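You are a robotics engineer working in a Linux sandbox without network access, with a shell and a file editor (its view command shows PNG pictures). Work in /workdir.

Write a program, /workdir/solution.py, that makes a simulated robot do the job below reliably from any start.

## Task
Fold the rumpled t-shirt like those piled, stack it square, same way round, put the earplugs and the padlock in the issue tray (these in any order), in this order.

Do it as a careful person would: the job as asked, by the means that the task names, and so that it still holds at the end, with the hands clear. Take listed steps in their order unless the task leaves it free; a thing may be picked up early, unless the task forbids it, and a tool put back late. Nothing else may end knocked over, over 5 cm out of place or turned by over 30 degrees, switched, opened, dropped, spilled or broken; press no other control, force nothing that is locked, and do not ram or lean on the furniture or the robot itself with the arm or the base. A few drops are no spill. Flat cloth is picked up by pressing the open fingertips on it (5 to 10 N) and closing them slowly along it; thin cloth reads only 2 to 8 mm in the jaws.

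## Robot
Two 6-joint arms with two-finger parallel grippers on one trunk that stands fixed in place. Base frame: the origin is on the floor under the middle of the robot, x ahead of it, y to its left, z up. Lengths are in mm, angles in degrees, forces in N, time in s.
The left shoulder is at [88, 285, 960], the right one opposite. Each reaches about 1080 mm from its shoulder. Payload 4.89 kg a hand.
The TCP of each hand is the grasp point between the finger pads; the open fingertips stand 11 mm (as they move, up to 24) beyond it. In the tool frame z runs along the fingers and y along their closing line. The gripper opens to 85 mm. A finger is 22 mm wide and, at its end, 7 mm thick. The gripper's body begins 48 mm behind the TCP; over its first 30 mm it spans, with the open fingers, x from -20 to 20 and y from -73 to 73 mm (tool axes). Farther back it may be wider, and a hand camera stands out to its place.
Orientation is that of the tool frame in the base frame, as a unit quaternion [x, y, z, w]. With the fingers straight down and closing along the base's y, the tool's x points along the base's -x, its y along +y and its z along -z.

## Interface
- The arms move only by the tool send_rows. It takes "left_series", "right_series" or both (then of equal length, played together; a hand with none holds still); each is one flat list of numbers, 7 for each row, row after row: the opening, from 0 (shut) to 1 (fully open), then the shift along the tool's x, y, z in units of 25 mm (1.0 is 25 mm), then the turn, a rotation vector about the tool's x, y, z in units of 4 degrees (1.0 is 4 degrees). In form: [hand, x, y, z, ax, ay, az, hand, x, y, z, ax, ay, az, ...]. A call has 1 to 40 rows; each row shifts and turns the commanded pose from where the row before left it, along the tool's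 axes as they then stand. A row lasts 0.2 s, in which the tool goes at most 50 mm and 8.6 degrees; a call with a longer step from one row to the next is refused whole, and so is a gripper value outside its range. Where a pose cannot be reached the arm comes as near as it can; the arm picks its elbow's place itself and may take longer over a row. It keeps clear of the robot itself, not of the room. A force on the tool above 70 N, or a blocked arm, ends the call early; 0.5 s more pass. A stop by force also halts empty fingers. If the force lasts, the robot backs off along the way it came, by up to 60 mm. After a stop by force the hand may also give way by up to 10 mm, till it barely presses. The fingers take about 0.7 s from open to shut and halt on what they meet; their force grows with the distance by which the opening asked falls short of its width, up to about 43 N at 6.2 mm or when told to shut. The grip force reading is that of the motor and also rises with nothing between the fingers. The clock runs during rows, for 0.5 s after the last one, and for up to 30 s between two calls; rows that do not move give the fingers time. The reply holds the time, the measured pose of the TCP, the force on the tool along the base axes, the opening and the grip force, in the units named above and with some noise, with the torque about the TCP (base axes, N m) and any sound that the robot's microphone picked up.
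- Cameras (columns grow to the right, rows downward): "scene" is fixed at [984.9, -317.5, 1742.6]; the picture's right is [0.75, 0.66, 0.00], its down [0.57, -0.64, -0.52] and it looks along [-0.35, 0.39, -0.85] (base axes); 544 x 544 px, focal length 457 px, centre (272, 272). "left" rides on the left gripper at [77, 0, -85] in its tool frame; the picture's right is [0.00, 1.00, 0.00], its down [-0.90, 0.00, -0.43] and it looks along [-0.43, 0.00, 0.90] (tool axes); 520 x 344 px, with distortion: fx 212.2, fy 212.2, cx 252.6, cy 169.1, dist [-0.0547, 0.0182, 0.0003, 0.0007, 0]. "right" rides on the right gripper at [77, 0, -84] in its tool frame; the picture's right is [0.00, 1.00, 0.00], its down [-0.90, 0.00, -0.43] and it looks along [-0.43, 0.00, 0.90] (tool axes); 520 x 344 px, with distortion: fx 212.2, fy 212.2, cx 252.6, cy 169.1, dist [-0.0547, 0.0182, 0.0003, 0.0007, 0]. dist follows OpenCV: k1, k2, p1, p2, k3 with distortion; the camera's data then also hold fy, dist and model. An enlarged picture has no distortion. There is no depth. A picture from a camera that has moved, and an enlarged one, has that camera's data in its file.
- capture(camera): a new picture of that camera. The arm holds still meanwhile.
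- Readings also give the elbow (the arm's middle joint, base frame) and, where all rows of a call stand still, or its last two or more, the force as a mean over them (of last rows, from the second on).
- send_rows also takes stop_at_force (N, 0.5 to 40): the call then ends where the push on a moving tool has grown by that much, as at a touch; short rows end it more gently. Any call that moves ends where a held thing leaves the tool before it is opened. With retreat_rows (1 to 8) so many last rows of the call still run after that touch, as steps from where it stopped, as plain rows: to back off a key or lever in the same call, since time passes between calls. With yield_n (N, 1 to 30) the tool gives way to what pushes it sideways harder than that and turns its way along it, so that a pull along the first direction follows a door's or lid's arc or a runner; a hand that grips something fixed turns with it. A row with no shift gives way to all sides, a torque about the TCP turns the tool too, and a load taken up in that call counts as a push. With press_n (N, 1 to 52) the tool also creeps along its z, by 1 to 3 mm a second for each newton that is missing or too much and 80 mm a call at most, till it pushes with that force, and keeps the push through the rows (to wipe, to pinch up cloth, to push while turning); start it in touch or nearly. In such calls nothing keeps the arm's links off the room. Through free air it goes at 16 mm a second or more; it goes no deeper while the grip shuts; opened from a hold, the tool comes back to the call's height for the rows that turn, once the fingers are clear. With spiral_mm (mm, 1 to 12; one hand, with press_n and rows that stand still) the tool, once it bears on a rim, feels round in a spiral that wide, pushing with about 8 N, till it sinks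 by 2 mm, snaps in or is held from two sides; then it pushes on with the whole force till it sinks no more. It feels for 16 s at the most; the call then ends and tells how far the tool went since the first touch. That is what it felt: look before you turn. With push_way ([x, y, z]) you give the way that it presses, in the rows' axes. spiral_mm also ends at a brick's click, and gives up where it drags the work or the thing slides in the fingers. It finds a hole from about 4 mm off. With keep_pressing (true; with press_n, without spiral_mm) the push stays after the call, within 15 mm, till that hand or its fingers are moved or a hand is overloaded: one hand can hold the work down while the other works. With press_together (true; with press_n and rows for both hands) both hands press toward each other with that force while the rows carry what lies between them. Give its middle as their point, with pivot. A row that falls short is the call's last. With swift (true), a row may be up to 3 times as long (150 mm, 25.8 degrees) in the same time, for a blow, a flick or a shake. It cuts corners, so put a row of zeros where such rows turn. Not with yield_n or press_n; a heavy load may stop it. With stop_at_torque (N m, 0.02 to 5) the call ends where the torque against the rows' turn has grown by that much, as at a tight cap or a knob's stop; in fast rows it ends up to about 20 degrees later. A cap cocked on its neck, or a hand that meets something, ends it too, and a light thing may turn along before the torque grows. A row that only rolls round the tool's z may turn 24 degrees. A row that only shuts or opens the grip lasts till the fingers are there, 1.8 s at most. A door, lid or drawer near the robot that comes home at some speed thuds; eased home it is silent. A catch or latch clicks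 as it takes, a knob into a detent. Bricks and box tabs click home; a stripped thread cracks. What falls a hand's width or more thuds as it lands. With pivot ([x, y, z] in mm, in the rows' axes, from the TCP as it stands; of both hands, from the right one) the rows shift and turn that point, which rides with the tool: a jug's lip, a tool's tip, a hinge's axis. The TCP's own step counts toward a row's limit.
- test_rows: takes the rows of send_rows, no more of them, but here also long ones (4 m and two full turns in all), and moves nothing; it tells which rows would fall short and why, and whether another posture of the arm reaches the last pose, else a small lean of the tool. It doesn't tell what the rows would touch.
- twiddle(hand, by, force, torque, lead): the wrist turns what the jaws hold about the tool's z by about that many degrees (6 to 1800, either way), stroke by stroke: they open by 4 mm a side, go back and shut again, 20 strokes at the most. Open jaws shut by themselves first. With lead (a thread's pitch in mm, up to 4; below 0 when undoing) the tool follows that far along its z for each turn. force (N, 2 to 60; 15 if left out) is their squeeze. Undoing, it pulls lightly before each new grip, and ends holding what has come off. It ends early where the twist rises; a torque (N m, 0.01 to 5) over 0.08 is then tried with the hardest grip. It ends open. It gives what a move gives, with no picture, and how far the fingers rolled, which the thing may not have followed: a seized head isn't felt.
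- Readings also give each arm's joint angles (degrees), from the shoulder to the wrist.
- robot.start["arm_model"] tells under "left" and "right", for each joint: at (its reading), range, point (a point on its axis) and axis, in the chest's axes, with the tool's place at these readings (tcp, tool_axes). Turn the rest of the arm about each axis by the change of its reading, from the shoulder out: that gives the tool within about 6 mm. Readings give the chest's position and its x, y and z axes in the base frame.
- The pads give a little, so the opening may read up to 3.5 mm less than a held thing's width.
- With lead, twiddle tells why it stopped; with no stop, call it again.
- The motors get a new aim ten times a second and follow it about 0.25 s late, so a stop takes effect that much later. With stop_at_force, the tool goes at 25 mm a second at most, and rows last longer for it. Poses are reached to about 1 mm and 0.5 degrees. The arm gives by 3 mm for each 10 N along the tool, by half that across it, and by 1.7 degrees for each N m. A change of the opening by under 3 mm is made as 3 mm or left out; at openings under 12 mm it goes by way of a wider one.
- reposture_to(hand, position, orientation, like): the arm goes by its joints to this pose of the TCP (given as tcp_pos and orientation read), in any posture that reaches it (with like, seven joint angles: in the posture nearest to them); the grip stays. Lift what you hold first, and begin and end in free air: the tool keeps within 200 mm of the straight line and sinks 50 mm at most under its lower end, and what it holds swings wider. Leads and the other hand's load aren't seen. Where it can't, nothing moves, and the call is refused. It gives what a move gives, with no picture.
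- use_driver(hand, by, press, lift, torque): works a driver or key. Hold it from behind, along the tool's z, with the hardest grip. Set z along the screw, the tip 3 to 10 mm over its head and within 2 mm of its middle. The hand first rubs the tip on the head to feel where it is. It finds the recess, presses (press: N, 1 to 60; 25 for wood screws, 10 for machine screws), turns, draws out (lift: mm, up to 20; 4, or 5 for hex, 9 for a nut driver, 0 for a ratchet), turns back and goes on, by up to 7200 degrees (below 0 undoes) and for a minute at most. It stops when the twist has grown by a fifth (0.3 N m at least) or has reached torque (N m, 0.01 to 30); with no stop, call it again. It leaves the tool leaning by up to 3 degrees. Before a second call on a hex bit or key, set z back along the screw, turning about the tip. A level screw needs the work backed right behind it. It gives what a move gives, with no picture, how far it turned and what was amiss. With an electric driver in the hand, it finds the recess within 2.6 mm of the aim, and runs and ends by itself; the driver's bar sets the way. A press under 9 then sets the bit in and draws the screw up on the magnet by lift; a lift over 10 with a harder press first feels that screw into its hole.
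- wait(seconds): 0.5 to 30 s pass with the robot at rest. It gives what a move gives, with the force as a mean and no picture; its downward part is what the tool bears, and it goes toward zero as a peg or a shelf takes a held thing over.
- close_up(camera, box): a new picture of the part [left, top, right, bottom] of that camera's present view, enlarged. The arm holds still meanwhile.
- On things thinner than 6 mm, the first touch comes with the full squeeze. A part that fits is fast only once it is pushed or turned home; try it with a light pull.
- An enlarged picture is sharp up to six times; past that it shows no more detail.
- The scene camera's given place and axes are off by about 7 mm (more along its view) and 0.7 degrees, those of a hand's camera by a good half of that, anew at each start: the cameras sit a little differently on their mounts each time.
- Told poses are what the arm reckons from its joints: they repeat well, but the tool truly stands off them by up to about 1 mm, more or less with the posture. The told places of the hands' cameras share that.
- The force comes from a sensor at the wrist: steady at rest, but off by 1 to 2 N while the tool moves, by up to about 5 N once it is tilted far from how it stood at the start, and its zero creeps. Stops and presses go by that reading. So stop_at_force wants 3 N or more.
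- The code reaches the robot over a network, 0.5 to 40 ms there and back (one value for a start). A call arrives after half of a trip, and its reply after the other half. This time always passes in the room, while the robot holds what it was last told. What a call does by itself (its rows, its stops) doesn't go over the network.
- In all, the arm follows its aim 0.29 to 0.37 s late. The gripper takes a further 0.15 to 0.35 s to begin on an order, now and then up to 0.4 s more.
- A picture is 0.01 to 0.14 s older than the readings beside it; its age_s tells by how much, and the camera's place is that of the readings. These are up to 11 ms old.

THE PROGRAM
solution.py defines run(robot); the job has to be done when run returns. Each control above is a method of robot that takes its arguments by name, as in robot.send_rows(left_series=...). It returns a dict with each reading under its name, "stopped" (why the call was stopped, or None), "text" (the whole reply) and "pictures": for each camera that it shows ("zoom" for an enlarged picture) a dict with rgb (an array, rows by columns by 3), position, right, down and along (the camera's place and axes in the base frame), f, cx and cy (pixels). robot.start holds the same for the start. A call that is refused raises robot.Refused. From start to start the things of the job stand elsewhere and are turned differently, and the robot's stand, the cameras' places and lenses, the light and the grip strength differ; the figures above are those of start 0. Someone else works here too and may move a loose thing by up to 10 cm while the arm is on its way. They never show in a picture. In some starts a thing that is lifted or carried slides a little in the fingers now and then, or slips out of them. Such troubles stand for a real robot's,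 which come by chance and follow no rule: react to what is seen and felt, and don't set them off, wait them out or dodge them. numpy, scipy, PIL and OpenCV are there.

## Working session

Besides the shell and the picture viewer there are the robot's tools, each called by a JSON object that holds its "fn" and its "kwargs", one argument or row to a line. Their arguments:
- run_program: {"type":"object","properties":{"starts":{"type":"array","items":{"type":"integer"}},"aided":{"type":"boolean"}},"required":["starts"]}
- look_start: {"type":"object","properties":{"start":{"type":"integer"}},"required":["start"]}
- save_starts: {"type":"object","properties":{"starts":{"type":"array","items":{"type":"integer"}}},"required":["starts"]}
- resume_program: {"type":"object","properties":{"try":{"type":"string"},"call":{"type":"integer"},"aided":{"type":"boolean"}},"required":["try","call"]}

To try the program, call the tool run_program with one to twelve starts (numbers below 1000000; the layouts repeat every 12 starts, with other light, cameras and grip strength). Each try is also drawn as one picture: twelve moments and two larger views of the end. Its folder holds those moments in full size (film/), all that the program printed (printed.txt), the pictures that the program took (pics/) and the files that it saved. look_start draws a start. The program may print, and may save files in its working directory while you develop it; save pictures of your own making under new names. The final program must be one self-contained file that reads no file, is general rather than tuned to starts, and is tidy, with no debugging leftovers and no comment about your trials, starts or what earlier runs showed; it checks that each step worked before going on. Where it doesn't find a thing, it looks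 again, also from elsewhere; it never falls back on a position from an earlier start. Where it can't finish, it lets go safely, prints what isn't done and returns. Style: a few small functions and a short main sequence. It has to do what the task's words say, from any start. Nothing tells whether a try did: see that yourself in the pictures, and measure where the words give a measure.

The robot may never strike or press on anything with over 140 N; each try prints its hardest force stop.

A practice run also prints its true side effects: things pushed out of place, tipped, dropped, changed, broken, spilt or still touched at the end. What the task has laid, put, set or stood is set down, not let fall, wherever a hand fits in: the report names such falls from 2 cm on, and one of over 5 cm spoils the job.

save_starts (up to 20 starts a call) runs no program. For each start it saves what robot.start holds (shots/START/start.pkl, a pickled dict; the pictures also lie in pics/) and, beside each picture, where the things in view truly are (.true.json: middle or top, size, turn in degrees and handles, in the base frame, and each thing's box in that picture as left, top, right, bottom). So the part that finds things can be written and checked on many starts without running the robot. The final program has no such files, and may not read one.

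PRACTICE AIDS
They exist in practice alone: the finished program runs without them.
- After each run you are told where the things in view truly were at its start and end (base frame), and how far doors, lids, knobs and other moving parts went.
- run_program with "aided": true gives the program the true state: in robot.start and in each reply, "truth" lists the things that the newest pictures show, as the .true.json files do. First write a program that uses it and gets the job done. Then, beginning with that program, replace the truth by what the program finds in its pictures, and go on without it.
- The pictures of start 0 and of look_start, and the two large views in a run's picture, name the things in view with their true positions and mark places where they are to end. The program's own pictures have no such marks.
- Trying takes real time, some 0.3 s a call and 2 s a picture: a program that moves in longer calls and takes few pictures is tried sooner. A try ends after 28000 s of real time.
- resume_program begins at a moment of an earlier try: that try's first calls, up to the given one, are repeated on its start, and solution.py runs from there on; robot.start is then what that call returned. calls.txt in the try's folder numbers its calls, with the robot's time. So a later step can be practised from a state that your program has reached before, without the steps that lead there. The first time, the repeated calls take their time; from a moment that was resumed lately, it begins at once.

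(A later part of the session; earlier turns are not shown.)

{"fn": "run_program", "kwargs": {
  "starts": [48,49,50,51,52,53,54,55,56,57,58,59],
  "aided": true
}}

```text
start 48: the program ran to its end; ended at 315 s after 176 calls; force stops 0; side effects: shirt pile was pushed out of place; picture: runs/018_start48/film.png
truly, at the start (base frame, mm): rumpled orange t-shirt middle [859.0, 139.0, 759.0], its own corners (two of the hem, then the upper outer ends) [[758.0, 264.0, 743.0], [861.0, 79.0, 755.0], [821.0, 199.0, 741.0], [827.0, 369.0, 741.0]], the middle of its top edge [894.0, 227.0, 742.0], 26% lying open; earplugs middle [666.0, -253.0, 751.0], turned -71.0 degrees; issue tray top [812.0, 546.0, 744.0], turned -70.0 degrees; padlock middle [685.0, -85.0, 750.0], turned 17.0 degrees; issue tray middle [812.0, 546.0, 757.0], turned -70.0 degrees
truly, at the end (base frame, mm): rumpled orange t-shirt middle [788.0, 155.0, 750.0], its own corners (two of the hem, then the upper outer ends) [[673.0, -22.0, 742.0], [812.0, -20.0, 742.0], [718.0, 272.0, 741.0], [817.0, 239.0, 745.0]], the middle of its top edge [815.0, 386.0, 742.0], 35% lying open; issue tray top [815.0, 568.0, 744.0], turned -90.0 degrees; folded orange t-shirt middle [755.0, -231.0, 769.0], turned -2.0 degrees; folded orange t-shirt middle [762.0, -214.0, 749.0], turned -5.0 degrees
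Not done: stack: a pose is out of reach

start 49: the program ran to its end; ended at 12 s after 20 calls; force stops 0; side effects: none; picture: runs/018_start49/film.png
truly, at the start (base frame, mm): rumpled orange t-shirt middle [867.0, 0.0, 759.0], its own corners (two of the hem, then the upper outer ends) [[783.0, 136.0, 743.0], [863.0, -60.0, 755.0], [837.0, 64.0, 741.0], [865.0, 232.0, 741.0]], the middle of its top edge [913.0, 83.0, 742.0], 25% lying open; earplugs middle [752.0, -313.0, 751.0], turned -88.0 degrees; issue tray top [941.0, 336.0, 744.0], turned -92.0 degrees; padlock middle [712.0, -486.0, 750.0], turned -170.0 degrees
truly, at the end (base frame, mm): rumpled orange t-shirt middle [867.0, 0.0, 759.0], its own corners (two of the hem, then the upper outer ends) [[783.0, 136.0, 743.0], [863.0, -60.0, 755.0], [837.0, 64.0, 741.0], [865.0, 232.0, 741.0]], the middle of its top edge [913.0, 83.0, 742.0], 25% lying open; earplugs middle [752.0, -313.0, 751.0], turned -88.0 degrees; issue tray top [941.0, 336.0, 744.0], turned -92.0 degrees; padlock middle [712.0, -486.0, 750.0], turned -170.0 degrees
Not done: clear table: the earplugs cannot be seen

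start 50: the program ran to its end; ended at 308 s after 169 calls; force stops 0; side effects: shirt pile was pushed out of place; picture: runs/018_start50/film.png
truly, at the start (base frame, mm): rumpled orange t-shirt middle [821.0, 0.0, 759.0], its own corners (two of the hem, then the upper outer ends) [[756.0, 146.0, 743.0], [808.0, -59.0, 755.0], [800.0, 68.0, 741.0], [850.0, 230.0, 741.0]], the middle of its top edge [877.0, 75.0, 742.0], 26% lying open; earplugs middle [664.0, -359.0, 751.0], turned -95.0 degrees; issue tray top [810.0, 367.0, 744.0], turned -57.0 degrees; padlock middle [679.0, -541.0, 750.0], turned -178.0 degrees; folded orange t-shirt middle [931.0, -486.0, 769.0], turned -98.0 degrees; folded orange t-shirt middle [946.0, -497.0, 749.0], turned -101.0 degrees; issue tray middle [810.0, 367.0, 757.0], turned -57.0 degrees
truly, at the end (base frame, mm): rumpled orange t-shirt middle [783.0, 152.0, 753.0], its own corners (two of the hem, then the upper outer ends) [[677.0, -52.0, 742.0], [849.0, -47.0, 742.0], [721.0, 283.0, 741.0], [790.0, 247.0, 745.0]], the middle of its top edge [784.0, 317.0, 746.0], 34% lying open; earplugs middle [645.0, -461.0, 751.0], turned -129.0 degrees; issue tray top [804.0, 565.0, 744.0], turned -90.0 degrees; padlock middle [659.0, -532.0, 750.0], turned -174.0 degrees; folded orange t-shirt middle [796.0, -264.0, 769.0], turned 8.0 degrees; folded orange t-shirt middle [790.0, -249.0, 749.0], turned 5.0 degrees
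Not done: stack: a pose is out of reach

start 51: the program ran to its end; ended at 415 s after 213 calls; force stops 0; side effects: shirt pile was pushed out of place; picture: runs/018_start51/film.png
truly, at the start (base frame, mm): rumpled orange t-shirt middle [771.0, 103.0, 759.0], its own corners (two of the hem, then the upper outer ends) [[691.0, 241.0, 743.0], [764.0, 43.0, 755.0], [743.0, 168.0, 741.0], [776.0, 335.0, 741.0]], the middle of its top edge [819.0, 184.0, 742.0], 26% lying open; earplugs middle [630.0, -181.0, 751.0], turned -77.0 degrees; issue tray top [852.0, 445.0, 744.0], turned -107.0 degrees; padlock middle [636.0, -393.0, 750.0], turned -179.0 degrees; folded orange t-shirt middle [925.0, -392.0, 769.0], turned -86.0 degrees; folded orange t-shirt middle [941.0, -395.0, 749.0], turned -89.0 degrees
truly, at the end (base frame, mm): rumpled orange t-shirt middle [996.0, -210.0, 771.0], its own corners (two of the hem, then the upper outer ends) [[819.0, -145.0, 784.0], [791.0, -404.0, 742.0], [1068.0, -105.0, 757.0], [1118.0, -188.0, 745.0]], the middle of its top edge [1185.0, -62.0, 742.0], 46% lying open; earplugs middle [605.0, -447.0, 751.0], turned -105.0 degrees; issue tray top [850.0, 567.0, 744.0], turned -90.0 degrees; padlock middle [610.0, -525.0, 750.0], turned 180.0 degrees
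Not done: return pile: the pile cannot be seen

start 52: the program ran to its end; ended at 318 s after 171 calls; force stops 0; side effects: shirt pile was pushed out of place; picture: runs/018_start52/film.png
truly, at the start (base frame, mm): rumpled orange t-shirt middle [777.0, -17.0, 759.0], its own corners (two of the hem, then the upper outer ends) [[667.0, 100.0, 743.0], [784.0, -77.0, 755.0], [735.0, 40.0, 741.0], [729.0, 210.0, 741.0]], the middle of its top edge [805.0, 73.0, 742.0], 26% lying open; earplugs middle [643.0, -306.0, 751.0], turned -99.0 degrees; issue tray top [751.0, 359.0, 744.0], turned -60.0 degrees; padlock middle [640.0, -533.0, 750.0], turned -169.0 degrees; issue tray middle [751.0, 359.0, 757.0], turned -60.0 degrees
truly, at the end (base frame, mm): rumpled orange t-shirt middle [749.0, 131.0, 752.0], its own corners (two of the hem, then the upper outer ends) [[666.0, -58.0, 742.0], [803.0, -56.0, 742.0], [661.0, 227.0, 741.0], [781.0, 231.0, 745.0]], the middle of its top edge [771.0, 361.0, 742.0], 34% lying open; earplugs middle [592.0, -458.0, 751.0], turned -120.0 degrees; issue tray top [749.0, 560.0, 744.0], turned -90.0 degrees; padlock middle [610.0, -529.0, 750.0], turned -173.0 degrees; folded orange t-shirt middle [745.0, -263.0, 769.0], turned 1.0 degrees; folded orange t-shirt middle [748.0, -246.0, 749.0], turned -1.0 degrees
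Not done: stack: a pose is out of reach

start 53: the program ran to its end; ended at 296 s after 183 calls; force stops 0; side effects: shirt pile was pushed out of place; picture: runs/018_start53/film.png
truly, at the start (base frame, mm): rumpled orange t-shirt middle [726.0, 194.0, 759.0], its own corners (two of the hem, then the upper outer ends) [[620.0, 313.0, 743.0], [732.0, 133.0, 755.0], [686.0, 252.0, 741.0], [685.0, 422.0, 741.0]], the middle of its top edge [757.0, 283.0, 742.0], 26% lying open; earplugs middle [621.0, -187.0, 751.0], turned -90.0 degrees; issue tray top [769.0, 557.0, 744.0], turned -72.0 degrees; padlock middle [619.0, -295.0, 750.0], turned -178.0 degrees; folded orange t-shirt middle [860.0, -294.0, 769.0], turned -92.0 degrees; folded orange t-shirt middle [877.0, -305.0, 749.0], turned -95.0 degrees; issue tray middle [769.0, 557.0, 757.0], turned -72.0 degrees
truly, at the end (base frame, mm): rumpled orange t-shirt middle [741.0, 120.0, 751.0], its own corners (two of the hem, then the upper outer ends) [[651.0, -64.0, 742.0], [776.0, -52.0, 741.0], [669.0, 232.0, 741.0], [775.0, 218.0, 745.0]], the middle of its top edge [744.0, 349.0, 742.0], 35% lying open; earplugs middle [605.0, -474.0, 751.0], turned -122.0 degrees; issue tray top [768.0, 566.0, 744.0], turned -90.0 degrees; padlock middle [613.0, -546.0, 750.0], turned -175.0 degrees; folded orange t-shirt middle [744.0, -272.0, 769.0], turned 2.0 degrees; folded orange t-shirt middle [745.0, -256.0, 749.0], turned 0.0 degrees
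Not done: stack: stopped in row 3 (left hand): the arm was blocked (arm near the other arm); the commanded pose is now the measured one

start 54: the program ran to its end; ended at 308 s after 174 calls; force stops 0; side effects: shirt pile was pushed out of place; picture: runs/018_start54/film.png
truly, at the start (base frame, mm): rumpled orange t-shirt middle [846.0, 115.0, 759.0], its own corners (two of the hem, then the upper outer ends) [[754.0, 246.0, 743.0], [844.0, 54.0, 755.0], [812.0, 177.0, 741.0], [830.0, 346.0, 741.0]], the middle of its top edge [886.0, 200.0, 742.0], 26% lying open; earplugs middle [697.0, -318.0, 751.0], turned -79.0 degrees; issue tray top [881.0, 445.0, 744.0], turned -83.0 degrees; padlock middle [707.0, -433.0, 750.0], turned 176.0 degrees; folded orange t-shirt middle [975.0, -398.0, 769.0], turned -94.0 degrees; folded orange t-shirt middle [991.0, -412.0, 749.0], turned -97.0 degrees
truly, at the end (base frame, mm): rumpled orange t-shirt middle [780.0, 135.0, 751.0], its own corners (two of the hem, then the upper outer ends) [[688.0, -50.0, 742.0], [825.0, -41.0, 742.0], [707.0, 246.0, 741.0], [812.0, 229.0, 745.0]], the middle of its top edge [783.0, 367.0, 742.0], 36% lying open; earplugs middle [645.0, -463.0, 751.0], turned -119.0 degrees; issue tray top [880.0, 567.0, 744.0], turned -90.0 degrees; padlock middle [658.0, -535.0, 750.0], turned -174.0 degrees; folded orange t-shirt middle [782.0, -260.0, 769.0], turned 3.0 degrees; folded orange t-shirt middle [783.0, -243.0, 749.0], turned 0.0 degrees
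Not done: stack: a pose is out of reach

start 55: the program ran to its end; ended at 319 s after 170 calls; force stops 0; side effects: shirt pile was pushed out of place; picture: runs/018_start55/film.png
truly, at the start (base frame, mm): rumpled orange t-shirt middle [792.0, 136.0, 759.0], its own corners (two of the hem, then the upper outer ends) [[678.0, 249.0, 743.0], [802.0, 76.0, 755.0], [748.0, 191.0, 741.0], [736.0, 361.0, 741.0]], the middle of its top edge [817.0, 227.0, 742.0], 25% lying open; earplugs middle [675.0, -257.0, 751.0], turned 127.0 degrees; issue tray top [770.0, 555.0, 744.0], turned -90.0 degrees; padlock middle [686.0, -355.0, 750.0], turned -174.0 degrees; issue tray middle [770.0, 555.0, 757.0], turned -90.0 degrees; folded orange t-shirt middle [922.0, -350.0, 769.0], turned -87.0 degrees; folded orange t-shirt middle [939.0, -354.0, 749.0], turned -89.0 degrees
truly, at the end (base frame, mm): rumpled orange t-shirt middle [763.0, 184.0, 754.0], its own corners (two of the hem, then the upper outer ends) [[681.0, -21.0, 742.0], [818.0, 5.0, 742.0], [719.0, 300.0, 741.0], [758.0, 274.0, 745.0]], the middle of its top edge [782.0, 403.0, 742.0], 37% lying open; earplugs middle [658.0, -433.0, 751.0], turned 77.0 degrees; issue tray top [770.0, 555.0, 744.0], turned -90.0 degrees; padlock middle [656.0, -524.0, 750.0], turned -180.0 degrees; folded orange t-shirt middle [769.0, -219.0, 769.0], turned 4.0 degrees; folded orange t-shirt middle [770.0, -201.0, 749.0], turned 0.0 degrees
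Not done: stack: a pose is out of reach

start 56: the program ran to its end; ended at 393 s after 211 calls; force stops 0; side effects: shirt pile was pushed out of place; picture: runs/018_start56/film.png
truly, at the start (base frame, mm): rumpled orange t-shirt middle [728.0, 80.0, 759.0], its own corners (two of the hem, then the upper outer ends) [[628.0, 205.0, 743.0], [730.0, 20.0, 755.0], [690.0, 140.0, 741.0], [698.0, 311.0, 741.0]], the middle of its top edge [763.0, 168.0, 742.0], 25% lying open; earplugs middle [663.0, -265.0, 751.0], turned -82.0 degrees; issue tray top [820.0, 431.0, 744.0], turned -93.0 degrees; padlock middle [632.0, -387.0, 750.0], turned -178.0 degrees; folded orange t-shirt middle [897.0, -380.0, 769.0], turned -91.0 degrees
truly, at the end (base frame, mm): rumpled orange t-shirt middle [1008.0, -230.0, 770.0], its own corners (two of the hem, then the upper outer ends) [[777.0, -105.0, 775.0], [796.0, -361.0, 784.0], [1094.0, -131.0, 752.0], [1078.0, -218.0, 748.0]], the middle of its top edge [1154.0, -73.0, 742.0], 43% lying open; earplugs middle [591.0, -469.0, 751.0], turned -116.0 degrees; issue tray top [820.0, 565.0, 744.0], turned -90.0 degrees; padlock middle [621.0, -536.0, 750.0], turned -162.0 degrees
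Not done: return pile: the pile cannot be seen

start 57: the program ran to its end; ended at 108 s after 90 calls; force stops 0; side effects: shirt pile was pushed out of place; picture: runs/018_start57/film.png
truly, at the start (base frame, mm): rumpled orange t-shirt middle [886.0, 98.0, 759.0], its own corners (two of the hem, then the upper outer ends) [[816.0, 242.0, 743.0], [876.0, 39.0, 755.0], [863.0, 165.0, 741.0], [908.0, 330.0, 741.0]], the middle of its top edge [940.0, 176.0, 742.0], 25% lying open; earplugs middle [723.0, -282.0, 751.0], turned -74.0 degrees; issue tray top [895.0, 442.0, 744.0], turned -113.0 degrees; padlock middle [725.0, -446.0, 750.0], turned -173.0 degrees; folded orange t-shirt middle [976.0, -377.0, 769.0], turned -82.0 degrees; folded orange t-shirt middle [993.0, -374.0, 749.0], turned -85.0 degrees
truly, at the end (base frame, mm): rumpled orange t-shirt middle [888.0, 98.0, 758.0], its own corners (two of the hem, then the upper outer ends) [[816.0, 242.0, 743.0], [876.0, 39.0, 755.0], [863.0, 165.0, 741.0], [927.0, 338.0, 741.0]], the middle of its top edge [940.0, 176.0, 741.0], 26% lying open; earplugs middle [704.0, -410.0, 751.0], turned -90.0 degrees; issue tray top [898.0, 569.0, 744.0], turned -90.0 degrees; padlock middle [707.0, -521.0, 750.0], turned -180.0 degrees; issue tray middle [898.0, 569.0, 757.0], turned -90.0 degrees
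Not done: spread: the left hand holds nothing

start 58: the program ran to its end; ended at 87 s after 69 calls; force stops 0; side effects: shirt pile was pushed out of place; picture: runs/018_start58/film.png
truly, at the start (base frame, mm): rumpled orange t-shirt middle [855.0, 205.0, 759.0], its own corners (two of the hem, then the upper outer ends) [[749.0, 325.0, 743.0], [860.0, 144.0, 755.0], [815.0, 263.0, 741.0], [814.0, 433.0, 741.0]], the middle of its top edge [887.0, 294.0, 742.0], 26% lying open; earplugs middle [745.0, -109.0, 751.0], turned -113.0 degrees; issue tray top [832.0, 600.0, 744.0], turned -64.0 degrees; padlock middle [762.0, -294.0, 750.0], turned 169.0 degrees; issue tray middle [832.0, 600.0, 757.0], turned -64.0 degrees
truly, at the end (base frame, mm): rumpled orange t-shirt middle [855.0, 205.0, 759.0], its own corners (two of the hem, then the upper outer ends) [[749.0, 325.0, 743.0], [860.0, 144.0, 755.0], [815.0, 263.0, 741.0], [814.0, 433.0, 741.0]], the middle of its top edge [887.0, 294.0, 742.0], 26% lying open; earplugs middle [711.0, -416.0, 751.0], turned -90.0 degrees; issue tray top [832.0, 600.0, 744.0], turned -64.0 degrees; padlock middle [712.0, -530.0, 750.0], turned 179.0 degrees; folded orange t-shirt middle [1066.0, -483.0, 769.0], turned -81.0 degrees; folded orange t-shirt middle [1082.0, -479.0, 749.0], turned -84.0 degrees
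Not done: clear table: the pile does not follow

start 59: the program ran to its end; ended at 393 s after 201 calls; force stops 0; side effects: shirt pile was pushed out of place; picture: runs/018_start59/film.png
truly, at the start (base frame, mm): rumpled orange t-shirt middle [774.0, -9.0, 759.0], its own corners (two of the hem, then the upper outer ends) [[655.0, 98.0, 743.0], [787.0, -68.0, 755.0], [727.0, 44.0, 741.0], [706.0, 213.0, 741.0]], the middle of its top edge [795.0, 84.0, 742.0], 26% lying open; earplugs middle [649.0, -249.0, 751.0], turned 115.0 degrees; issue tray top [721.0, 385.0, 744.0], turned -57.0 degrees; padlock middle [628.0, -511.0, 750.0], turned 164.0 degrees; folded orange t-shirt middle [916.0, -507.0, 769.0], turned -77.0 degrees; issue tray middle [721.0, 385.0, 757.0], turned -57.0 degrees; folded orange t-shirt middle [932.0, -506.0, 749.0], turned -79.0 degrees
truly, at the end (base frame, mm): rumpled orange t-shirt middle [963.0, -135.0, 770.0], its own corners (two of the hem, then the upper outer ends) [[679.0, -220.0, 778.0], [776.0, -377.0, 780.0], [976.0, -15.0, 741.0], [1045.0, -36.0, 745.0]], the middle of its top edge [1083.0, 80.0, 742.0], 46% lying open; earplugs middle [602.0, -445.0, 751.0], turned 77.0 degrees; issue tray top [718.0, 567.0, 744.0], turned -90.0 degrees; padlock middle [611.0, -526.0, 750.0], turned -180.0 degrees
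Not done: return pile: the pile cannot be seen
```

```bash
cd /workdir; python3 dev/st.py 018 laid,spread,fold1,fold2,packet 5 2.6 48,50,51,52,53 540,1140,-380,520; for k in 48 50 51 52 53 54 55 56 59; do echo == $k; grep -h "hang own\|length (\|line (\|strip\|packet (" runs/018_start$k/log.txt | cut -c1-150; done
```

```text
== 48
    hang own [[929, -217, 1313], [932, -211, 852], [887, 311, 793], [848, 325, 1238]] neck [812, 263, 1135] open 0.09 top 1350.0
#96 t=139.9 w=883 length (554 [ 780. -189.] [757. 365.])
#104 t=153.6 w=989 line ([794. 336.] [ 842. -285.] 623)
#118 t=184.3 w=1499 line ([656. 365.] [ 636. -280.] 645)
#133 t=222.8 w=1980 strip (centre=([782.,  56.]), yaw=87.6, length=(665.8), width=(284.0))
#160 t=276.0 w=2743 packet (centre=([785., 177.]), yaw=86.1, length=(417.0), width=(284.0))
== 50
    hang own [[828, -344, 1317], [844, -375, 856], [855, 140, 770], [852, 194, 1255]] neck [800, 117, 1132] open 0.09 top 1347.0
#90 t=136.3 w=940 length (543 [ 792. -200.] [788. 343.])
#98 t=150.0 w=1037 line ([819. 313.] [ 856. -284.] 598)
#112 t=181.2 w=1399 line ([648. 341.] [ 653. -269.] 610)
#126 t=213.8 w=1825 strip (centre=([775.,  51.]), yaw=91.4, length=(647.9), width=(288.0))
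#153 t=267.8 w=2449 packet (centre=([776., 156.]), yaw=93.2, length=(423.0), width=(296.0))
== 51
    hang own [[793, -249, 1310], [779, -238, 846], [850, 241, 799], [820, 299, 1244]] neck [825, 300, 1130] open 0.09 top 1353.0
#99 t=153.9 w=1094 length (611 [ 743. -174.] [725. 436.])
#107 t=167.4 w=1189 line ([761. 350.] [ 807. -277.] 629)
#122 t=202.2 w=1638 line ([605. 359.] [ 607. -278.] 637)
#137 t=240.5 w=2171 strip (centre=([731.,  63.]), yaw=89.1, length=(659.0), width=(284.0))
#164 t=290.2 w=2814 packet (centre=([730., 179.]), yaw=87.8, length=(421.6), width=(286.0))
== 52
    hang own [[865, -356, 1307], [855, -332, 854], [811, 173, 790], [748, 196, 1243]] neck [728, 133, 1128] open 0.11 top 1350.0
#89 t=134.9 w=910 length (560 [ 758. -174.] [694. 382.])
#97 t=148.8 w=996 line ([738. 338.] [ 823. -295.] 639)
#114 t=197.4 w=1504 line ([618. 358.] [ 603. -299.] 657)
#128 t=227.6 w=1974 strip (centre=([745.,  38.]), yaw=89.1, length=(682.8), width=(284.0))
#155 t=279.3 w=2707 packet (centre=([750., 154.]), yaw=89.6, length=(434.6), width=(286.0))
== 53
    hang own [[827, -140, 1315], [827, -157, 851], [740, 363, 775], [697, 388, 1244]] neck [659, 376, 1118] open 0.09 top 1343.0
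#102 t=146.2 w=815 length (582 [ 760. -196.] [718. 384.])
#110 t=159.9 w=910 line ([763. 349.] [ 820. -299.] 650)
#124 t=190.4 w=1227 line ([608. 349.] [ 602. -300.] 649)
#137 t=216.5 w=1532 strip (centre=([742.,  27.]), yaw=90.7, length=(672.4), width=(276.0))
#161 t=248.0 w=1940 packet (centre=([739., 148.]), yaw=90.9, length=(426.1), width=(288.0))
== 54
    hang own [[891, -248, 1306], [894, -252, 846], [890, 270, 770], [842, 306, 1242]] neck [812, 271, 1110] open 0.09 top 1344.0
#96 t=139.7 w=944 length (579 [ 791. -194.] [778. 385.])
#104 t=153.6 w=1037 line ([820. 361.] [ 854. -280.] 642)
#118 t=186.8 w=1414 line ([652. 344.] [ 652. -291.] 635)
#133 t=228.4 w=2094 strip (centre=([779.,  45.]), yaw=88.8, length=(670.3), width=(288.0))
#158 t=270.1 w=2665 packet (centre=([782., 160.]), yaw=90.4, length=(419.0), width=(286.0))
== 55
    hang own [[907, -202, 1314], [905, -203, 862], [762, 273, 785], [757, 331, 1254]] neck [702, 280, 1144] open 0.09 top 1352.0
#89 t=135.1 w=957 length (533 [ 773. -178.] [764. 355.])
#97 t=148.6 w=1072 line ([796. 315.] [ 798. -272.] 587)
#114 t=200.5 w=1689 line ([639. 335.] [ 658. -237.] 572)
#127 t=228.0 w=2007 strip (centre=([771.,  81.]), yaw=91.4, length=(650.4), width=(292.0))
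#154 t=280.3 w=2604 packet (centre=([769., 196.]), yaw=90.5, length=(425.2), width=(296.0))
== 56
    hang own [[810, -264, 1324], [823, -281, 854], [757, 235, 769], [716, 279, 1247]] neck [741, 311, 1111] open 0.09 top 1350.0
#102 t=145.4 w=834 length (635 [ 738. -178.] [764. 456.])
#106 t=146.8 w=845 line ([818. 450.] [ 808. -181.] 631)
#122 t=189.1 w=1572 line ([603. 359.] [ 596. -298.] 657)
#137 t=226.6 w=2054 strip (centre=([736.,  48.]), yaw=89.1, length=(690.9), width=(276.0))
#164 t=280.3 w=2735 packet (centre=([734., 164.]), yaw=89.1, length=(448.2), width=(284.0))
== 59
    hang own [[901, -334, 1300], [886, -326, 848], [728, 115, 777], [768, 181, 1256]] neck [696, 166, 1128] open 0.13 top 1348.0
#89 t=135.9 w=952 length (595 [ 732. -181.] [731. 414.])
#97 t=150.2 w=1050 line ([760. 327.] [ 796. -306.] 634)
#112 t=187.0 w=1422 line ([582. 362.] [ 617. -287.] 650)
#128 t=235.3 w=2011 strip (centre=([724.,  67.]), yaw=91.9, length=(676.7), width=(290.0))
#155 t=284.9 w=2604 packet (centre=([718., 186.]), yaw=89.8, length=(435.9), width=(286.0))
```

View /workdir/pics/t.png

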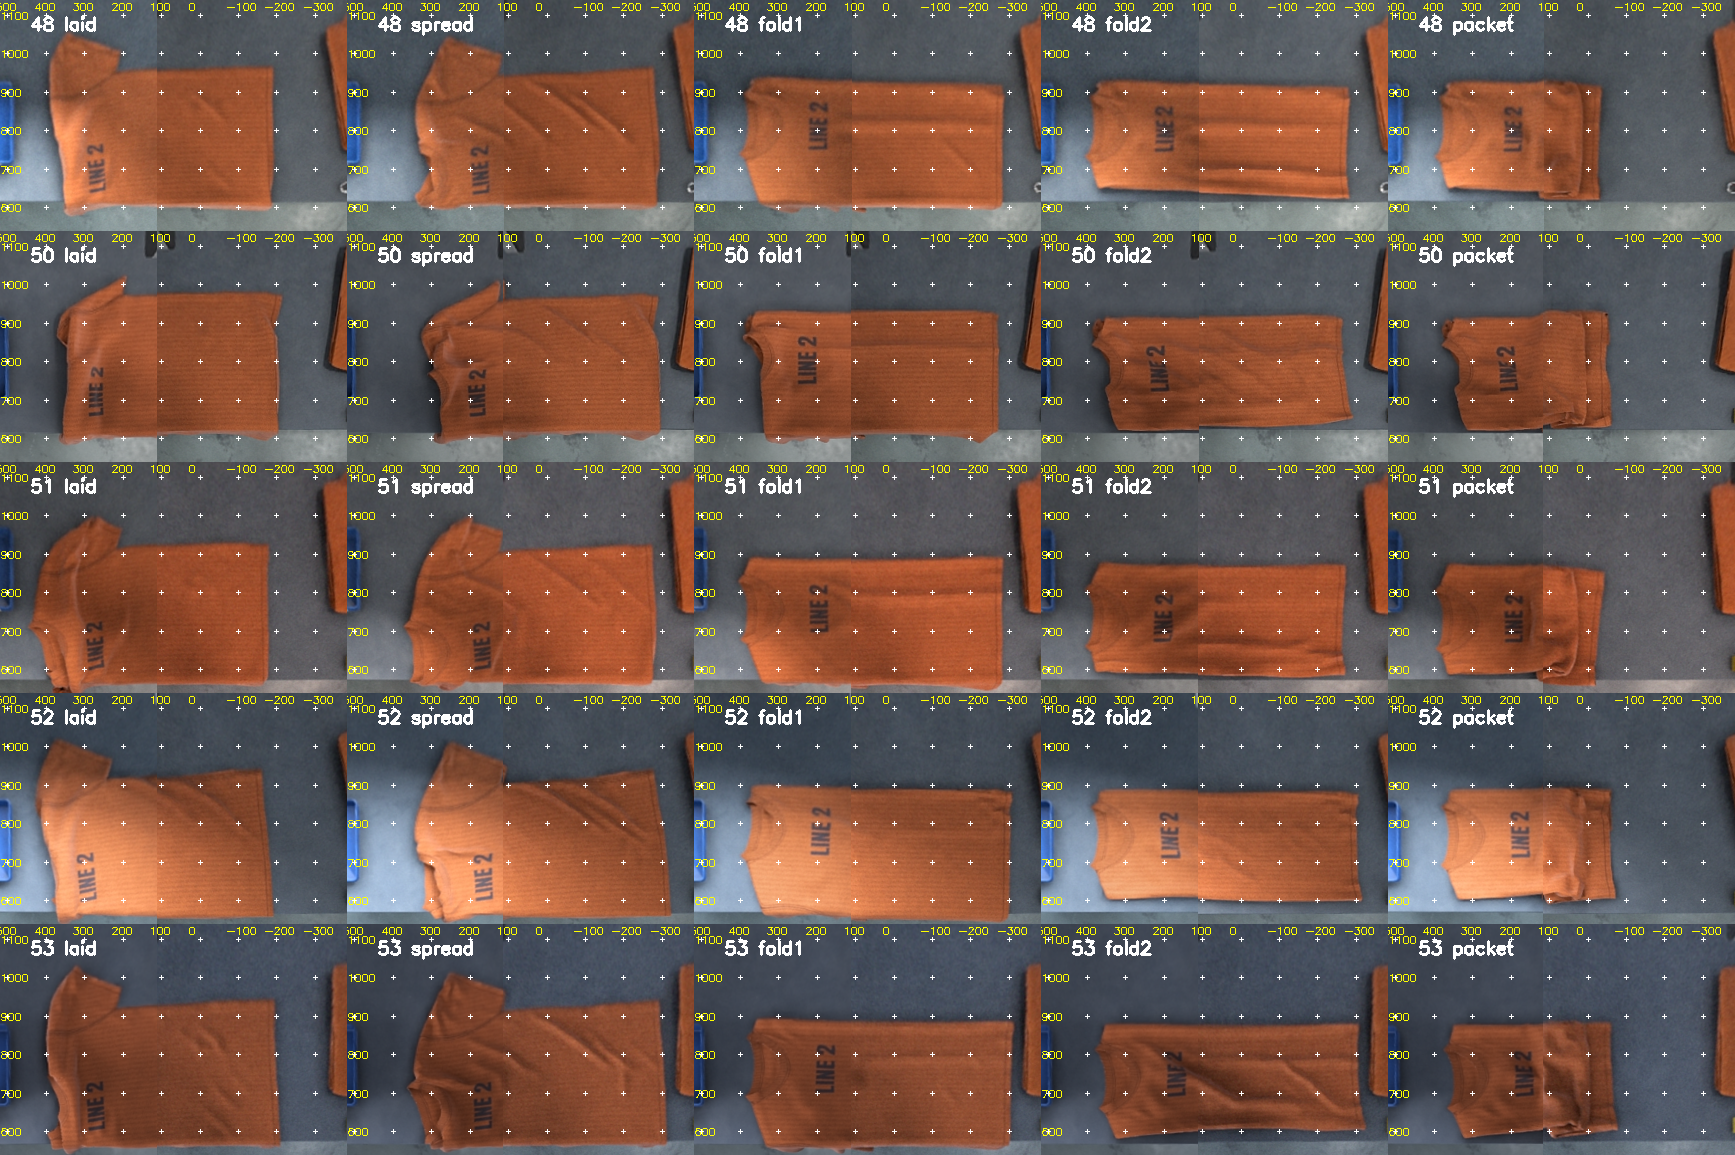

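```bash
cd /workdir; for k in 48 50 52 53 54 55 51; do echo == $k; sed -n '/== (stack)/,$p' runs/018_start$k/log.txt | grep -v "^    end\|seen\|gripped\|set down\|staged\| pile (" | cut -c1-250 | head -16; done; for k in 49 57 58; do echo == $k;  grep -v "^    end\|seen\|gripped\|set down" runs/018_start$k/log.txt | tail -12 | cut -c1-200; done
```

```text
== 48
#156 t=272.9 w=2736 == (stack)
    packet own [[673, -22, 742], [812, -20, 742], [718, 272, 741], [817, 239, 745]] neck [815, 386, 742] open 0.35 top 787.0 corners [[656, 373, 753], [628, -26, 751], [923, -31, 756], [925, 377, 741]]
#160 t=276.0 w=2743 packet (centre=([785., 177.]), yaw=86.1, length=(417.0), width=(284.0))
#166 t=289.4 w=2770 dragged | l [690, 380, 1255] F[0, 0, 1] w84.9 g0.0 | r [880, -285, 785] F[1, -6, 9] w86.1 g1.5
#173 t=303.4 w=2796 squeezed | l [859, -137, 773] F[-2, 6, 2] w26.1 g0.8 | r [906, -440, 773] F[1, -6, -1] w25.5 g0.0
#174 t=311.3 w=2819 turned | l [602, -264, 773] F[-5, 0, -1] w25.5 g0.3 | r [905, -275, 774] F[6, -1, -1] w25.5 g0.1
  text: ['right hand out of reach, approached as far as the arm can: row 2 (row 2: the arm would meet the other arm; short by 4.0 mm and 0.0 degrees)']
#175 t=312.4 w=2821 FAILED stack: a pose is out of reach | l [569, -255, 774] F[0, 0, 0] w25.5 g0.0 | r [938, -280, 772] F[0, 0, 0] w25.5 g0.0
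  text: ['left hand out of reach, approached as far as the arm can: row 1 (row 1: the arm would meet the other arm; short by 16.0 mm and 0.0 degrees)']
== 50
#149 t=264.7 w=2443 == (stack)
    packet own [[677, -52, 742], [849, -47, 742], [721, 283, 741], [790, 247, 745]] neck [784, 317, 746] open 0.34 top 801.0 corners [[907, 363, 758], [628, 306, 758], [630, -52, 754], [927, -43, 744]]
#153 t=267.8 w=2449 packet (centre=([776., 156.]), yaw=93.2, length=(423.0), width=(296.0))
#159 t=280.8 w=2474 dragged | l [690, 380, 1256] F[0, 0, 0] w85.3 g0.0 | r [877, -299, 787] F[-1, -6, 10] w86.1 g0.5
#166 t=296.8 w=2504 squeezed | l [899, -152, 771] F[1, 7, -1] w25.5 g0.5 | r [858, -460, 772] F[-2, -6, 0] w24.4 g0.0
#167 t=304.6 w=2526 turned | l [648, -307, 773] F[-6, 1, 0] w26.0 g0.1 | r [952, -275, 774] F[7, 0, -1] w24.4 g0.1
  text: ['left hand out of reach, approached as far as the arm can: row 2 (row 2: the arm would meet the other arm; short by 14.0 mm and 2.0 degrees)', 'right hand out of reach, approached as far as the arm can: row 2 (row 2: the arm would meet the o
#168 t=305.7 w=2529 FAILED stack: a pose is out of reach | l [630, -304, 773] F[1, 0, -1] w25.5 g0.1 | r [980, -280, 773] F[0, 1, 0] w24.4 g0.1
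  text: ['left hand out of reach, approached as far as the arm can: row 1 (row 1: the arm would meet the other arm; short by 12.0 mm and 0.0 degrees)']
== 52
#151 t=277.1 w=2702 == (stack)
    packet own [[666, -58, 742], [803, -56, 742], [661, 227, 741], [781, 231, 745]] neck [771, 361, 742] open 0.34 top 793.0 corners [[886, 355, 748], [605, 336, 748], [611, -66, 753], [895, -57, 750]]
#155 t=279.3 w=2707 packet (centre=([750., 154.]), yaw=89.6, length=(434.6), width=(286.0))
#161 t=291.9 w=2728 dragged | l [690, 380, 1255] F[-1, 0, 0] w85.1 g0.0 | r [833, -325, 786] F[0, -6, 9] w86.0 g3.0
#168 t=306.6 w=2752 squeezed | l [805, -181, 775] F[-2, 6, 1] w26.0 g0.1 | r [864, -485, 772] F[0, -5, 0] w25.5 g0.0
#169 t=314.4 w=2772 turned | l [595, -307, 772] F[-6, -1, 1] w26.0 g0.0 | r [898, -298, 775] F[6, -1, 0] w25.5 g0.1
  text: ['right hand out of reach, approached as far as the arm can: row 2 (row 2: the arm would meet the other arm; short by 10.0 mm and 0.0 degrees)']
#170 t=315.5 w=2774 FAILED stack: a pose is out of reach | l [561, -300, 772] F[0, 0, 0] w26.0 g0.1 | r [925, -301, 772] F[-1, 0, 0] w25.5 g0.1
  text: ['left hand out of reach, approached as far as the arm can: row 1 (row 1: the arm would meet the other arm; short by 15.0 mm and 0.0 degrees)']
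== 53
#157 t=244.9 w=1933 == (stack)
    packet own [[651, -64, 742], [776, -52, 741], [669, 232, 741], [775, 218, 745]] neck [744, 349, 742] open 0.35 top 787.0 corners [[879, 348, 755], [586, 320, 747], [602, -75, 746], [885, -61, 743]]
#161 t=248.0 w=1940 packet (centre=([739., 148.]), yaw=90.9, length=(426.1), width=(288.0))
#167 t=259.9 w=1967 dragged | l [690, 380, 1255] F[0, 1, 1] w84.8 g0.1 | r [828, -298, 786] F[0, -6, 10] w86.4 g1.4
#173 t=269.6 w=1990 dragged | l [690, 380, 1255] F[0, 1, 0] w84.8 g0.0 | r [829, -295, 787] F[1, -5, 7] w85.6 g0.1
#180 t=283.8 w=2017 squeezed | l [830, -147, 775] F[1, 6, 1] w27.1 g0.0 | r [827, -456, 772] F[1, -5, 0] w25.6 g0.2
#181 t=291.7 w=2041 turned | l [594, -311, 772] F[-5, 1, 0] w24.4 g0.0 | r [898, -294, 774] F[5, 0, -1] w25.6 g0.0
  stopped: stopped in row 3 (left hand): the arm was blocked (arm near the other arm); the commanded pose is now the measured one
#182 t=292.7 w=2044 FAILED stack: stopped in row 3 (left hand): the arm was blocked (arm near the other arm); the commanded pose is now the measured one
== 54
#154 t=267.2 w=2656 == (stack)
    packet own [[688, -50, 742], [825, -41, 742], [707, 246, 741], [812, 229, 745]] neck [783, 367, 742] open 0.36 top 790.0 corners [[915, 366, 750], [638, 340, 758], [636, -52, 747], [934, -51, 745]]
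#158 t=270.1 w=2665 packet (centre=([782., 160.]), yaw=90.4, length=(419.0), width=(286.0))
#164 t=282.1 w=2694 dragged | l [690, 380, 1255] F[0, 1, 0] w85.2 g0.1 | r [869, -297, 786] F[2, -5, 9] w85.6 g2.6
#171 t=296.4 w=2721 squeezed | l [891, -146, 775] F[1, 4, 0] w25.6 g0.0 | r [876, -456, 772] F[-1, -1, 0] w25.2 g0.0
#172 t=304.5 w=2744 turned | l [632, -299, 772] F[-5, 1, -1] w25.6 g0.1 | r [937, -282, 774] F[6, 0, -1] w25.2 g0.0
  text: ['left hand out of reach, approached as far as the arm can: row 1 (row 1: the arm would meet the other arm; short by 6.0 mm and 0.0 degrees)']
#173 t=305.4 w=2747 FAILED stack: a pose is out of reach | l [621, -296, 774] F[1, 0, 0] w25.6 g0.1 | r [955, -286, 774] F[0, 0, 0] w25.2 g0.0
  text: ['left hand out of reach, approached as far as the arm can: row 1 (row 1: the arm would meet the other arm; short by 12.0 mm and 0.0 degrees)']
== 55
#150 t=278.2 w=2598 == (stack)
    packet own [[681, -21, 742], [818, 5, 742], [719, 300, 741], [758, 274, 745]] neck [782, 403, 742] open 0.37 top 811.0 corners [[911, 379, 761], [623, 366, 750], [626, -27, 742], [924, -3, 745]]
#154 t=280.3 w=2604 packet (centre=([769., 196.]), yaw=90.5, length=(425.2), width=(296.0))
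#160 t=293.7 w=2631 dragged | l [690, 380, 1256] F[0, 0, 0] w85.0 g0.0 | r [878, -273, 786] F[0, -6, 9] w86.1 g1.9
#167 t=307.5 w=2657 squeezed | l [869, -117, 773] F[-2, 4, 1] w25.2 g0.2 | r [887, -426, 771] F[1, -7, 0] w25.2 g0.4
#168 t=315.4 w=2677 turned | l [621, -264, 772] F[-5, 0, -1] w25.2 g0.0 | r [924, -248, 774] F[5, 0, 0] w25.2 g0.0
  text: ['left hand out of reach, approached as far as the arm can: row 2 (row 2: the arm would meet the other arm; short by 17.0 mm and 0.0 degrees)', 'right hand out of reach, approached as far as the arm can: row 2 (row 2: the arm would meet the o
#169 t=316.5 w=2679 FAILED stack: a pose is out of reach | l [602, -260, 773] F[0, 0, 0] w25.2 g0.2 | r [952, -252, 773] F[0, 0, 0] w25.2 g0.0
  text: ['left hand out of reach, approached as far as the arm can: row 1 (row 1: the arm would meet the other arm; short by 16.0 mm and 0.0 degrees)']
== 51
#160 t=287.2 w=2806 == (stack)
    packet own [[617, -19, 742], [773, -37, 741], [670, 262, 741], [776, 249, 746]] neck [730, 386, 742] open 0.36 top 790.0 corners [[584, 370, 747], [556, -20, 744], [853, -45, 755], [872, 370, 754]]
#164 t=290.2 w=2814 packet (centre=([730., 179.]), yaw=87.8, length=(421.6), width=(286.0))
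#170 t=303.6 w=2840 dragged | l [689, 381, 1255] F[0, 0, 0] w85.2 g0.1 | r [837, -291, 784] F[2, -6, 10] w86.5 g3.4
  stopped: stopped in row 3 (right hand): the held thing left the tool; the commanded pose is now the measured one
#178 t=318.9 w=2870 squeezed | l [821, -143, 775] F[-2, 7, 3] w24.8 g1.2 | r [852, -450, 771] F[2, -6, -1] w25.7 g0.4
#179 t=326.8 w=2894 turned | l [560, -271, 771] F[-5, -1, -1] w24.5 g0.1 | r [864, -272, 775] F[6, 0, -1] w25.7 g0.6
    turned pile [713, -239, 769] -2.0
    turned pile0 [720, -223, 749] -4.0
#183 t=333.3 w=2910 across ([580.  45.] [866.  35.] 287)
#186 t=341.8 w=2966 touch | l [616, 5, 770] F[0, 0, 1] w42.5 g0.2 | r [829, -3, 766] F[1, 0, 3] w43.1 g0.6
#187 t=347.5 w=3042 shut | l [618, 3, 770] F[0, -2, 8] w3.7 g10.7 | r [829, -3, 767] F[0, 0, 7] w5.6 g5.1
#188 t=354.6 w=3124 again | l [617, 3, 772] F[1, 0, 0] w2.8 g11.5 | r [828, -2, 768] F[0, 1, 2] w3.7 g10.2
#189 t=360.7 w=3188 again | l [617, 3, 772] F[1, 0, 0] w2.8 g4.7 | r [828, -3, 768] F[0, 1, 1] w3.1 g30.2
#190 t=366.9 w=3256 again | l [617, 3, 772] F[1, 0, 0] w2.8 g9.1 | r [828, -3, 768] F[0, 1, 1] w3.1 g29.6
#191 t=373.6 w=3332 slid | l [607, -390, 815] F[2, 2, -2] w2.8 g9.1 | r [827, -396, 816] F[0, 1, 0] w3.1 g29.9
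== 49
layout 1
#10 t=4.7 w=10 bench (776.0 -754.0 415.0) (centre=([ 944., -515.]), yaw=0.0, length=362.0, width=288.0)
#10 t=4.7 w=10 == (clear_table)
== 57
#10 t=4.7 w=10 == (clear_table)
#29 t=20.2 w=37 FAILED move_item: the right hand holds nothing | l [690, 330, 1255] F[0, 0, 0] w85.2 g0.1 | r [724, -435, 766] F[-1, 1, 0] w0.0 g33.6
#65 t=67.8 w=103 tray (centre=([900., 445.]), yaw=-22.1, length=212.2, width=164.3) goal (centre=([901., 565.]), yaw=0, length=212.6, width=164.8)
#74 t=82.4 w=131 tray (centre=([903., 571.]), yaw=0.0, length=216.0, width=164.0) goal (centre=([901., 565.]), yaw=0, length=212.6, width=164.8)
#77 t=83.8 w=134 pile (centre=([ 967., -380.]), yaw=8.5, length=356.3, width=289.6)
#80 t=91.5 w=148 dragged | l [690, 380, 1255] F[0, 0, 0] w85.2 g0.0 | r [934, -496, 786] F[0, 6, 10] w85.6 g1.1
#83 t=94.7 w=158 pile (centre=([ 967., -475.]), yaw=9.1, length=355.7, width=288.6)
#83 t=94.7 w=158 == (spread)
#86 t=97.2 w=162 heap (centre=([892., 117.]), yaw=73.4, length=0, width=0)
#88 t=103.3 w=202 touch | l [1019, 293, 774] F[0, 0, 2] w47.2 g0.0 | r [690, -199, 1256] F[0, 1, 0] w85.2 g0.0
#89 t=105.0 w=224 shut | l [1021, 296, 771] F[0, 0, 2] w0.0 g35.3 | r [690, -199, 1256] F[0, 0, 0] w85.2 g0.1
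#89 t=105.0 w=224 FAILED spread: the left hand holds nothing | l [1021, 296, 771] F[0, 0, 2] w0.0 g35.3 | r [690, -199, 1256] F[0, 0, 0] w85.2 g0.1
== 58
layout 10
#10 t=6.7 w=16 bench (672.0 -552.0 415.0) (centre=([1063., -280.]), yaw=3.9, length=359.5, width=291.5)
#10 t=6.7 w=16 == (clear_table)
#53 t=54.7 w=103 pile (centre=([1062., -277.]), yaw=3.1, length=358.8, width=289.3)
#56 t=63.5 w=118 dragged | l [690, 380, 1254] F[0, 0, 0] w85.1 g0.0 | r [932, -482, 786] F[1, 6, 10] w86.0 g1.5
#59 t=66.7 w=124 pile (centre=([1065., -455.]), yaw=8.1, length=359.7, width=287.9)
#62 t=73.3 w=133 dragged | l [690, 380, 1255] F[0, 0, 0] w85.1 g0.1 | r [929, -495, 786] F[2, 5, 8] w85.6 g1.0
#65 t=77.4 w=143 pile (centre=([1066., -460.]), yaw=5.7, length=362.0, width=275.6)
#68 t=84.8 w=158 dragged | l [690, 380, 1255] F[0, 0, 0] w85.1 g0.0 | r [929, -489, 786] F[1, 5, 8] w86.0 g2.2
#68 t=84.8 w=158 FAILED clear_table: the pile does not follow | l [690, 380, 1255] F[0, 0, 0] w85.1 g0.0 | r [929, -489, 786] F[1, 5, 8] w86.0 g2.2
```

```bash
cd /workdir; python3 dev/st.py 018 laid,spread,fold1,fold2,packet 5 2.6 54,55,56,59 540,1140,-380,520; grep -h "again" runs/018_*/log.txt | wc -l; grep -h " shut " runs/018_*/log.txt | wc -l; sed -n '/== (spread)/,/== (park/p' runs/018_start52/log.txt | cut -c1-170
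```

```text
74
49
#62 t=66.8 w=95 == (spread)
#65 t=68.4 w=99 heap (centre=([771.,  -1.]), yaw=91.9, length=0, width=0)
#67 t=74.4 w=122 touch | l [837, 198, 764] F[-1, 1, 2] w47.3 g0.3 | r [689, -200, 1255] F[0, 0, 0] w85.1 g0.1
#68 t=76.8 w=158 shut | l [836, 197, 767] F[-2, 0, 7] w4.4 g32.0 | r [689, -200, 1255] F[-1, 1, 0] w85.1 g0.0
#71 t=81.6 w=229 corner ([642.  98.] local [103. 126.])
    lifted own [[640, 106, 742], [799, -30, 757], [727, 65, 741], [891, 290, 885]] neck [812, 218, 794] open 0.26 top 1003.0
#73 t=85.4 w=272 touch | l [882, 256, 997] F[0, 0, -1] w4.4 g31.6 | r [664, 87, 765] F[-1, -1, 2] w38.7 g0.0
#74 t=91.0 w=346 shut | l [882, 256, 997] F[-1, 0, -1] w4.4 g31.9 | r [664, 88, 766] F[0, 0, 6] w2.9 g5.5
#75 t=97.7 w=421 again | l [882, 256, 997] F[-1, 0, 0] w4.4 g32.2 | r [664, 88, 767] F[-1, 0, 1] w2.4 g5.1
#76 t=103.9 w=496 again | l [882, 256, 997] F[-1, 0, 0] w4.4 g31.4 | r [664, 88, 766] F[-1, 0, 2] w2.4 g4.8
#77 t=110.1 w=582 again | l [882, 256, 997] F[0, 0, 0] w4.4 g31.9 | r [664, 88, 766] F[0, 0, 2] w2.4 g4.6
#80 t=118.5 w=700 taut | l [741, 176, 1336] F[0, -3, -1] w4.4 g31.9 | r [862, -372, 1336] F[-2, 5, 0] w2.9 g5.9
    hang own [[865, -356, 1307], [855, -332, 854], [811, 173, 790], [748, 196, 1243]] neck [728, 133, 1128] open 0.11 top 1350.0
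#83 t=128.8 w=865 laid | l [507, 362, 726] F[0, -1, 1] w4.4 g31.6 | r [505, -177, 727] F[-1, 2, 0] w2.4 g3.9
#85 t=132.1 w=900 == (unroll_shoulders)
    laid own [[576, -172, 646], [937, -156, 748], [995, 386, 747], [543, 318, 495]] neck [669, 344, 742] open 0.66 top 784.0
#89 t=134.9 w=910 length (560 [ 758. -174.] [694. 382.])
#93 t=145.2 w=973 dragged | l [716, 60, 753] F[-1, 3, 5] w85.6 g0.5 | r [752, -234, 753] F[-1, 2, 5] w86.0 g1.6
#93 t=145.2 w=973 == (tuck_far_side)
    spread own [[577, -303, 646], [936, -272, 748], [989, 265, 750], [562, 196, 495]] neck [660, 315, 742] open 0.7 top 769.0
#97 t=148.8 w=996 seam ([918. -62.] 96.1)
#97 t=148.8 w=996 line ([738. 338.] [ 823. -295.] 639)
#100 t=156.1 w=1036 touch | l [742, 316, 766] F[-1, 0, 1] w42.5 g0.4 | r [819, -270, 765] F[-1, 0, 2] w42.5 g0.0
#101 t=161.7 w=1106 shut | l [742, 316, 768] F[-1, 0, 7] w5.3 g7.5 | r [819, -270, 766] F[-2, 0, 7] w4.8 g8.5
#102 t=168.9 w=1175 again | l [742, 316, 768] F[0, 0, 1] w4.0 g31.6 | r [819, -270, 767] F[-1, 0, 1] w4.4 g10.1
#103 t=175.2 w=1236 again | l [742, 316, 768] F[0, 0, 1] w4.0 g31.5 | r [819, -270, 767] F[0, 0, 0] w4.0 g11.7
#104 t=177.6 w=1266 again | l [742, 316, 768] F[-1, 0, 1] w4.0 g32.3 | r [819, -270, 767] F[-1, 0, 1] w3.5 g31.9
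#106 t=185.5 w=1372 taut | l [501, 396, 1197] F[0, -4, 0] w4.0 g31.7 | r [502, -249, 1198] F[-1, 3, -1] w3.5 g32.0
    hang2 own [[491, -236, 845], [518, -257, 1086], [530, 283, 961], [503, 289, 739]] neck [509, 397, 1099] open 0.1 top 1193.0
#108 t=191.3 w=1461 laid2 | l [867, 359, 778] F[-1, -3, 1] w4.0 g31.4 | r [864, -285, 776] F[-1, 3, 1] w3.5 g31.4
#110 t=194.0 w=1494 == (tuck_near_side)
    fold1 own [[558, -286, 713], [786, -294, 741], [662, 242, 742], [555, 250, 609]] neck [793, 369, 742] open 0.64 top 762.0
#114 t=197.4 w=1504 far fold ([894.  34.] 88.7)
#114 t=197.4 w=1504 line ([618. 358.] [ 603. -299.] 657)
#117 t=204.5 w=1547 touch | l [619, 333, 765] F[0, 0, 1] w42.9 g0.6 | r [604, -275, 765] F[-1, -1, 3] w42.5 g0.1
#118 t=210.7 w=1673 shut | l [638, 332, 766] F[-1, 1, 7] w3.5 g32.0 | r [622, -275, 766] F[-2, 0, 8] w4.8 g5.3
#119 t=213.4 w=1725 again | l [638, 332, 766] F[-1, 2, 7] w3.5 g31.8 | r [622, -275, 767] F[-1, 0, 4] w3.5 g31.7
#120 t=216.8 w=1814 carried | l [819, 330, 959] F[-1, 0, 0] w3.5 g31.7 | r [804, -280, 959] F[-1, 0, 0] w3.5 g31.6
#121 t=218.7 w=1861 taut | l [819, 347, 958] F[0, -3, 0] w3.5 g32.1 | r [805, -297, 958] F[-1, 3, 0] w3.5 g31.8
#122 t=221.9 w=1935 carried | l [632, 352, 776] F[0, -3, 1] w3.5 g31.7 | r [617, -294, 777] F[0, 3, 0] w3.5 g31.4
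#124 t=224.6 w=1964 == (tuck_lower_half)
    fold2 own [[662, -298, 742], [787, -294, 742], [660, 231, 741], [779, 237, 745]] neck [770, 370, 742] open 0.54 top 762.0
#128 t=227.6 w=1974 strip (centre=([745.,  38.]), yaw=89.1, length=(682.8), width=(284.0))
#128 t=227.6 w=1974 across ([604.  51.] [883.  47.] 279)
#131 t=235.9 w=2015 touch | l [844, 9, 768] F[0, 0, 1] w42.5 g0.5 | r [640, 13, 769] F[-2, 0, 3] w42.5 g0.1
#132 t=242.2 w=2138 shut | l [844, 27, 768] F[0, 1, 7] w5.9 g4.2 | r [640, 31, 770] F[-1, 0, 7] w3.3 g31.7
#133 t=249.2 w=2311 again | l [844, 27, 770] F[-1, 0, 1] w3.3 g7.7 | r [640, 31, 770] F[-1, -1, 7] w3.3 g31.8
#134 t=255.4 w=2446 again | l [844, 27, 770] F[-1, 0, 1] w2.9 g9.6 | r [640, 31, 770] F[-2, 0, 7] w3.3 g32.0
#135 t=261.7 w=2586 again | l [844, 27, 770] F[-1, 1, 1] w2.9 g10.2 | r [640, 31, 770] F[-1, 0, 7] w3.3 g32.0
#136 t=264.7 w=2626 carried | l [847, 183, 901] F[-1, 0, 0] w2.9 g10.6 | r [645, 186, 902] F[-1, 0, 0] w3.3 g31.6
#137 t=267.5 w=2662 carried | l [844, 22, 779] F[0, 2, 2] w2.9 g10.5 | r [642, 26, 779] F[-1, 1, 2] w3.3 g31.8
#139 t=270.1 w=2688 == (park_items)
```

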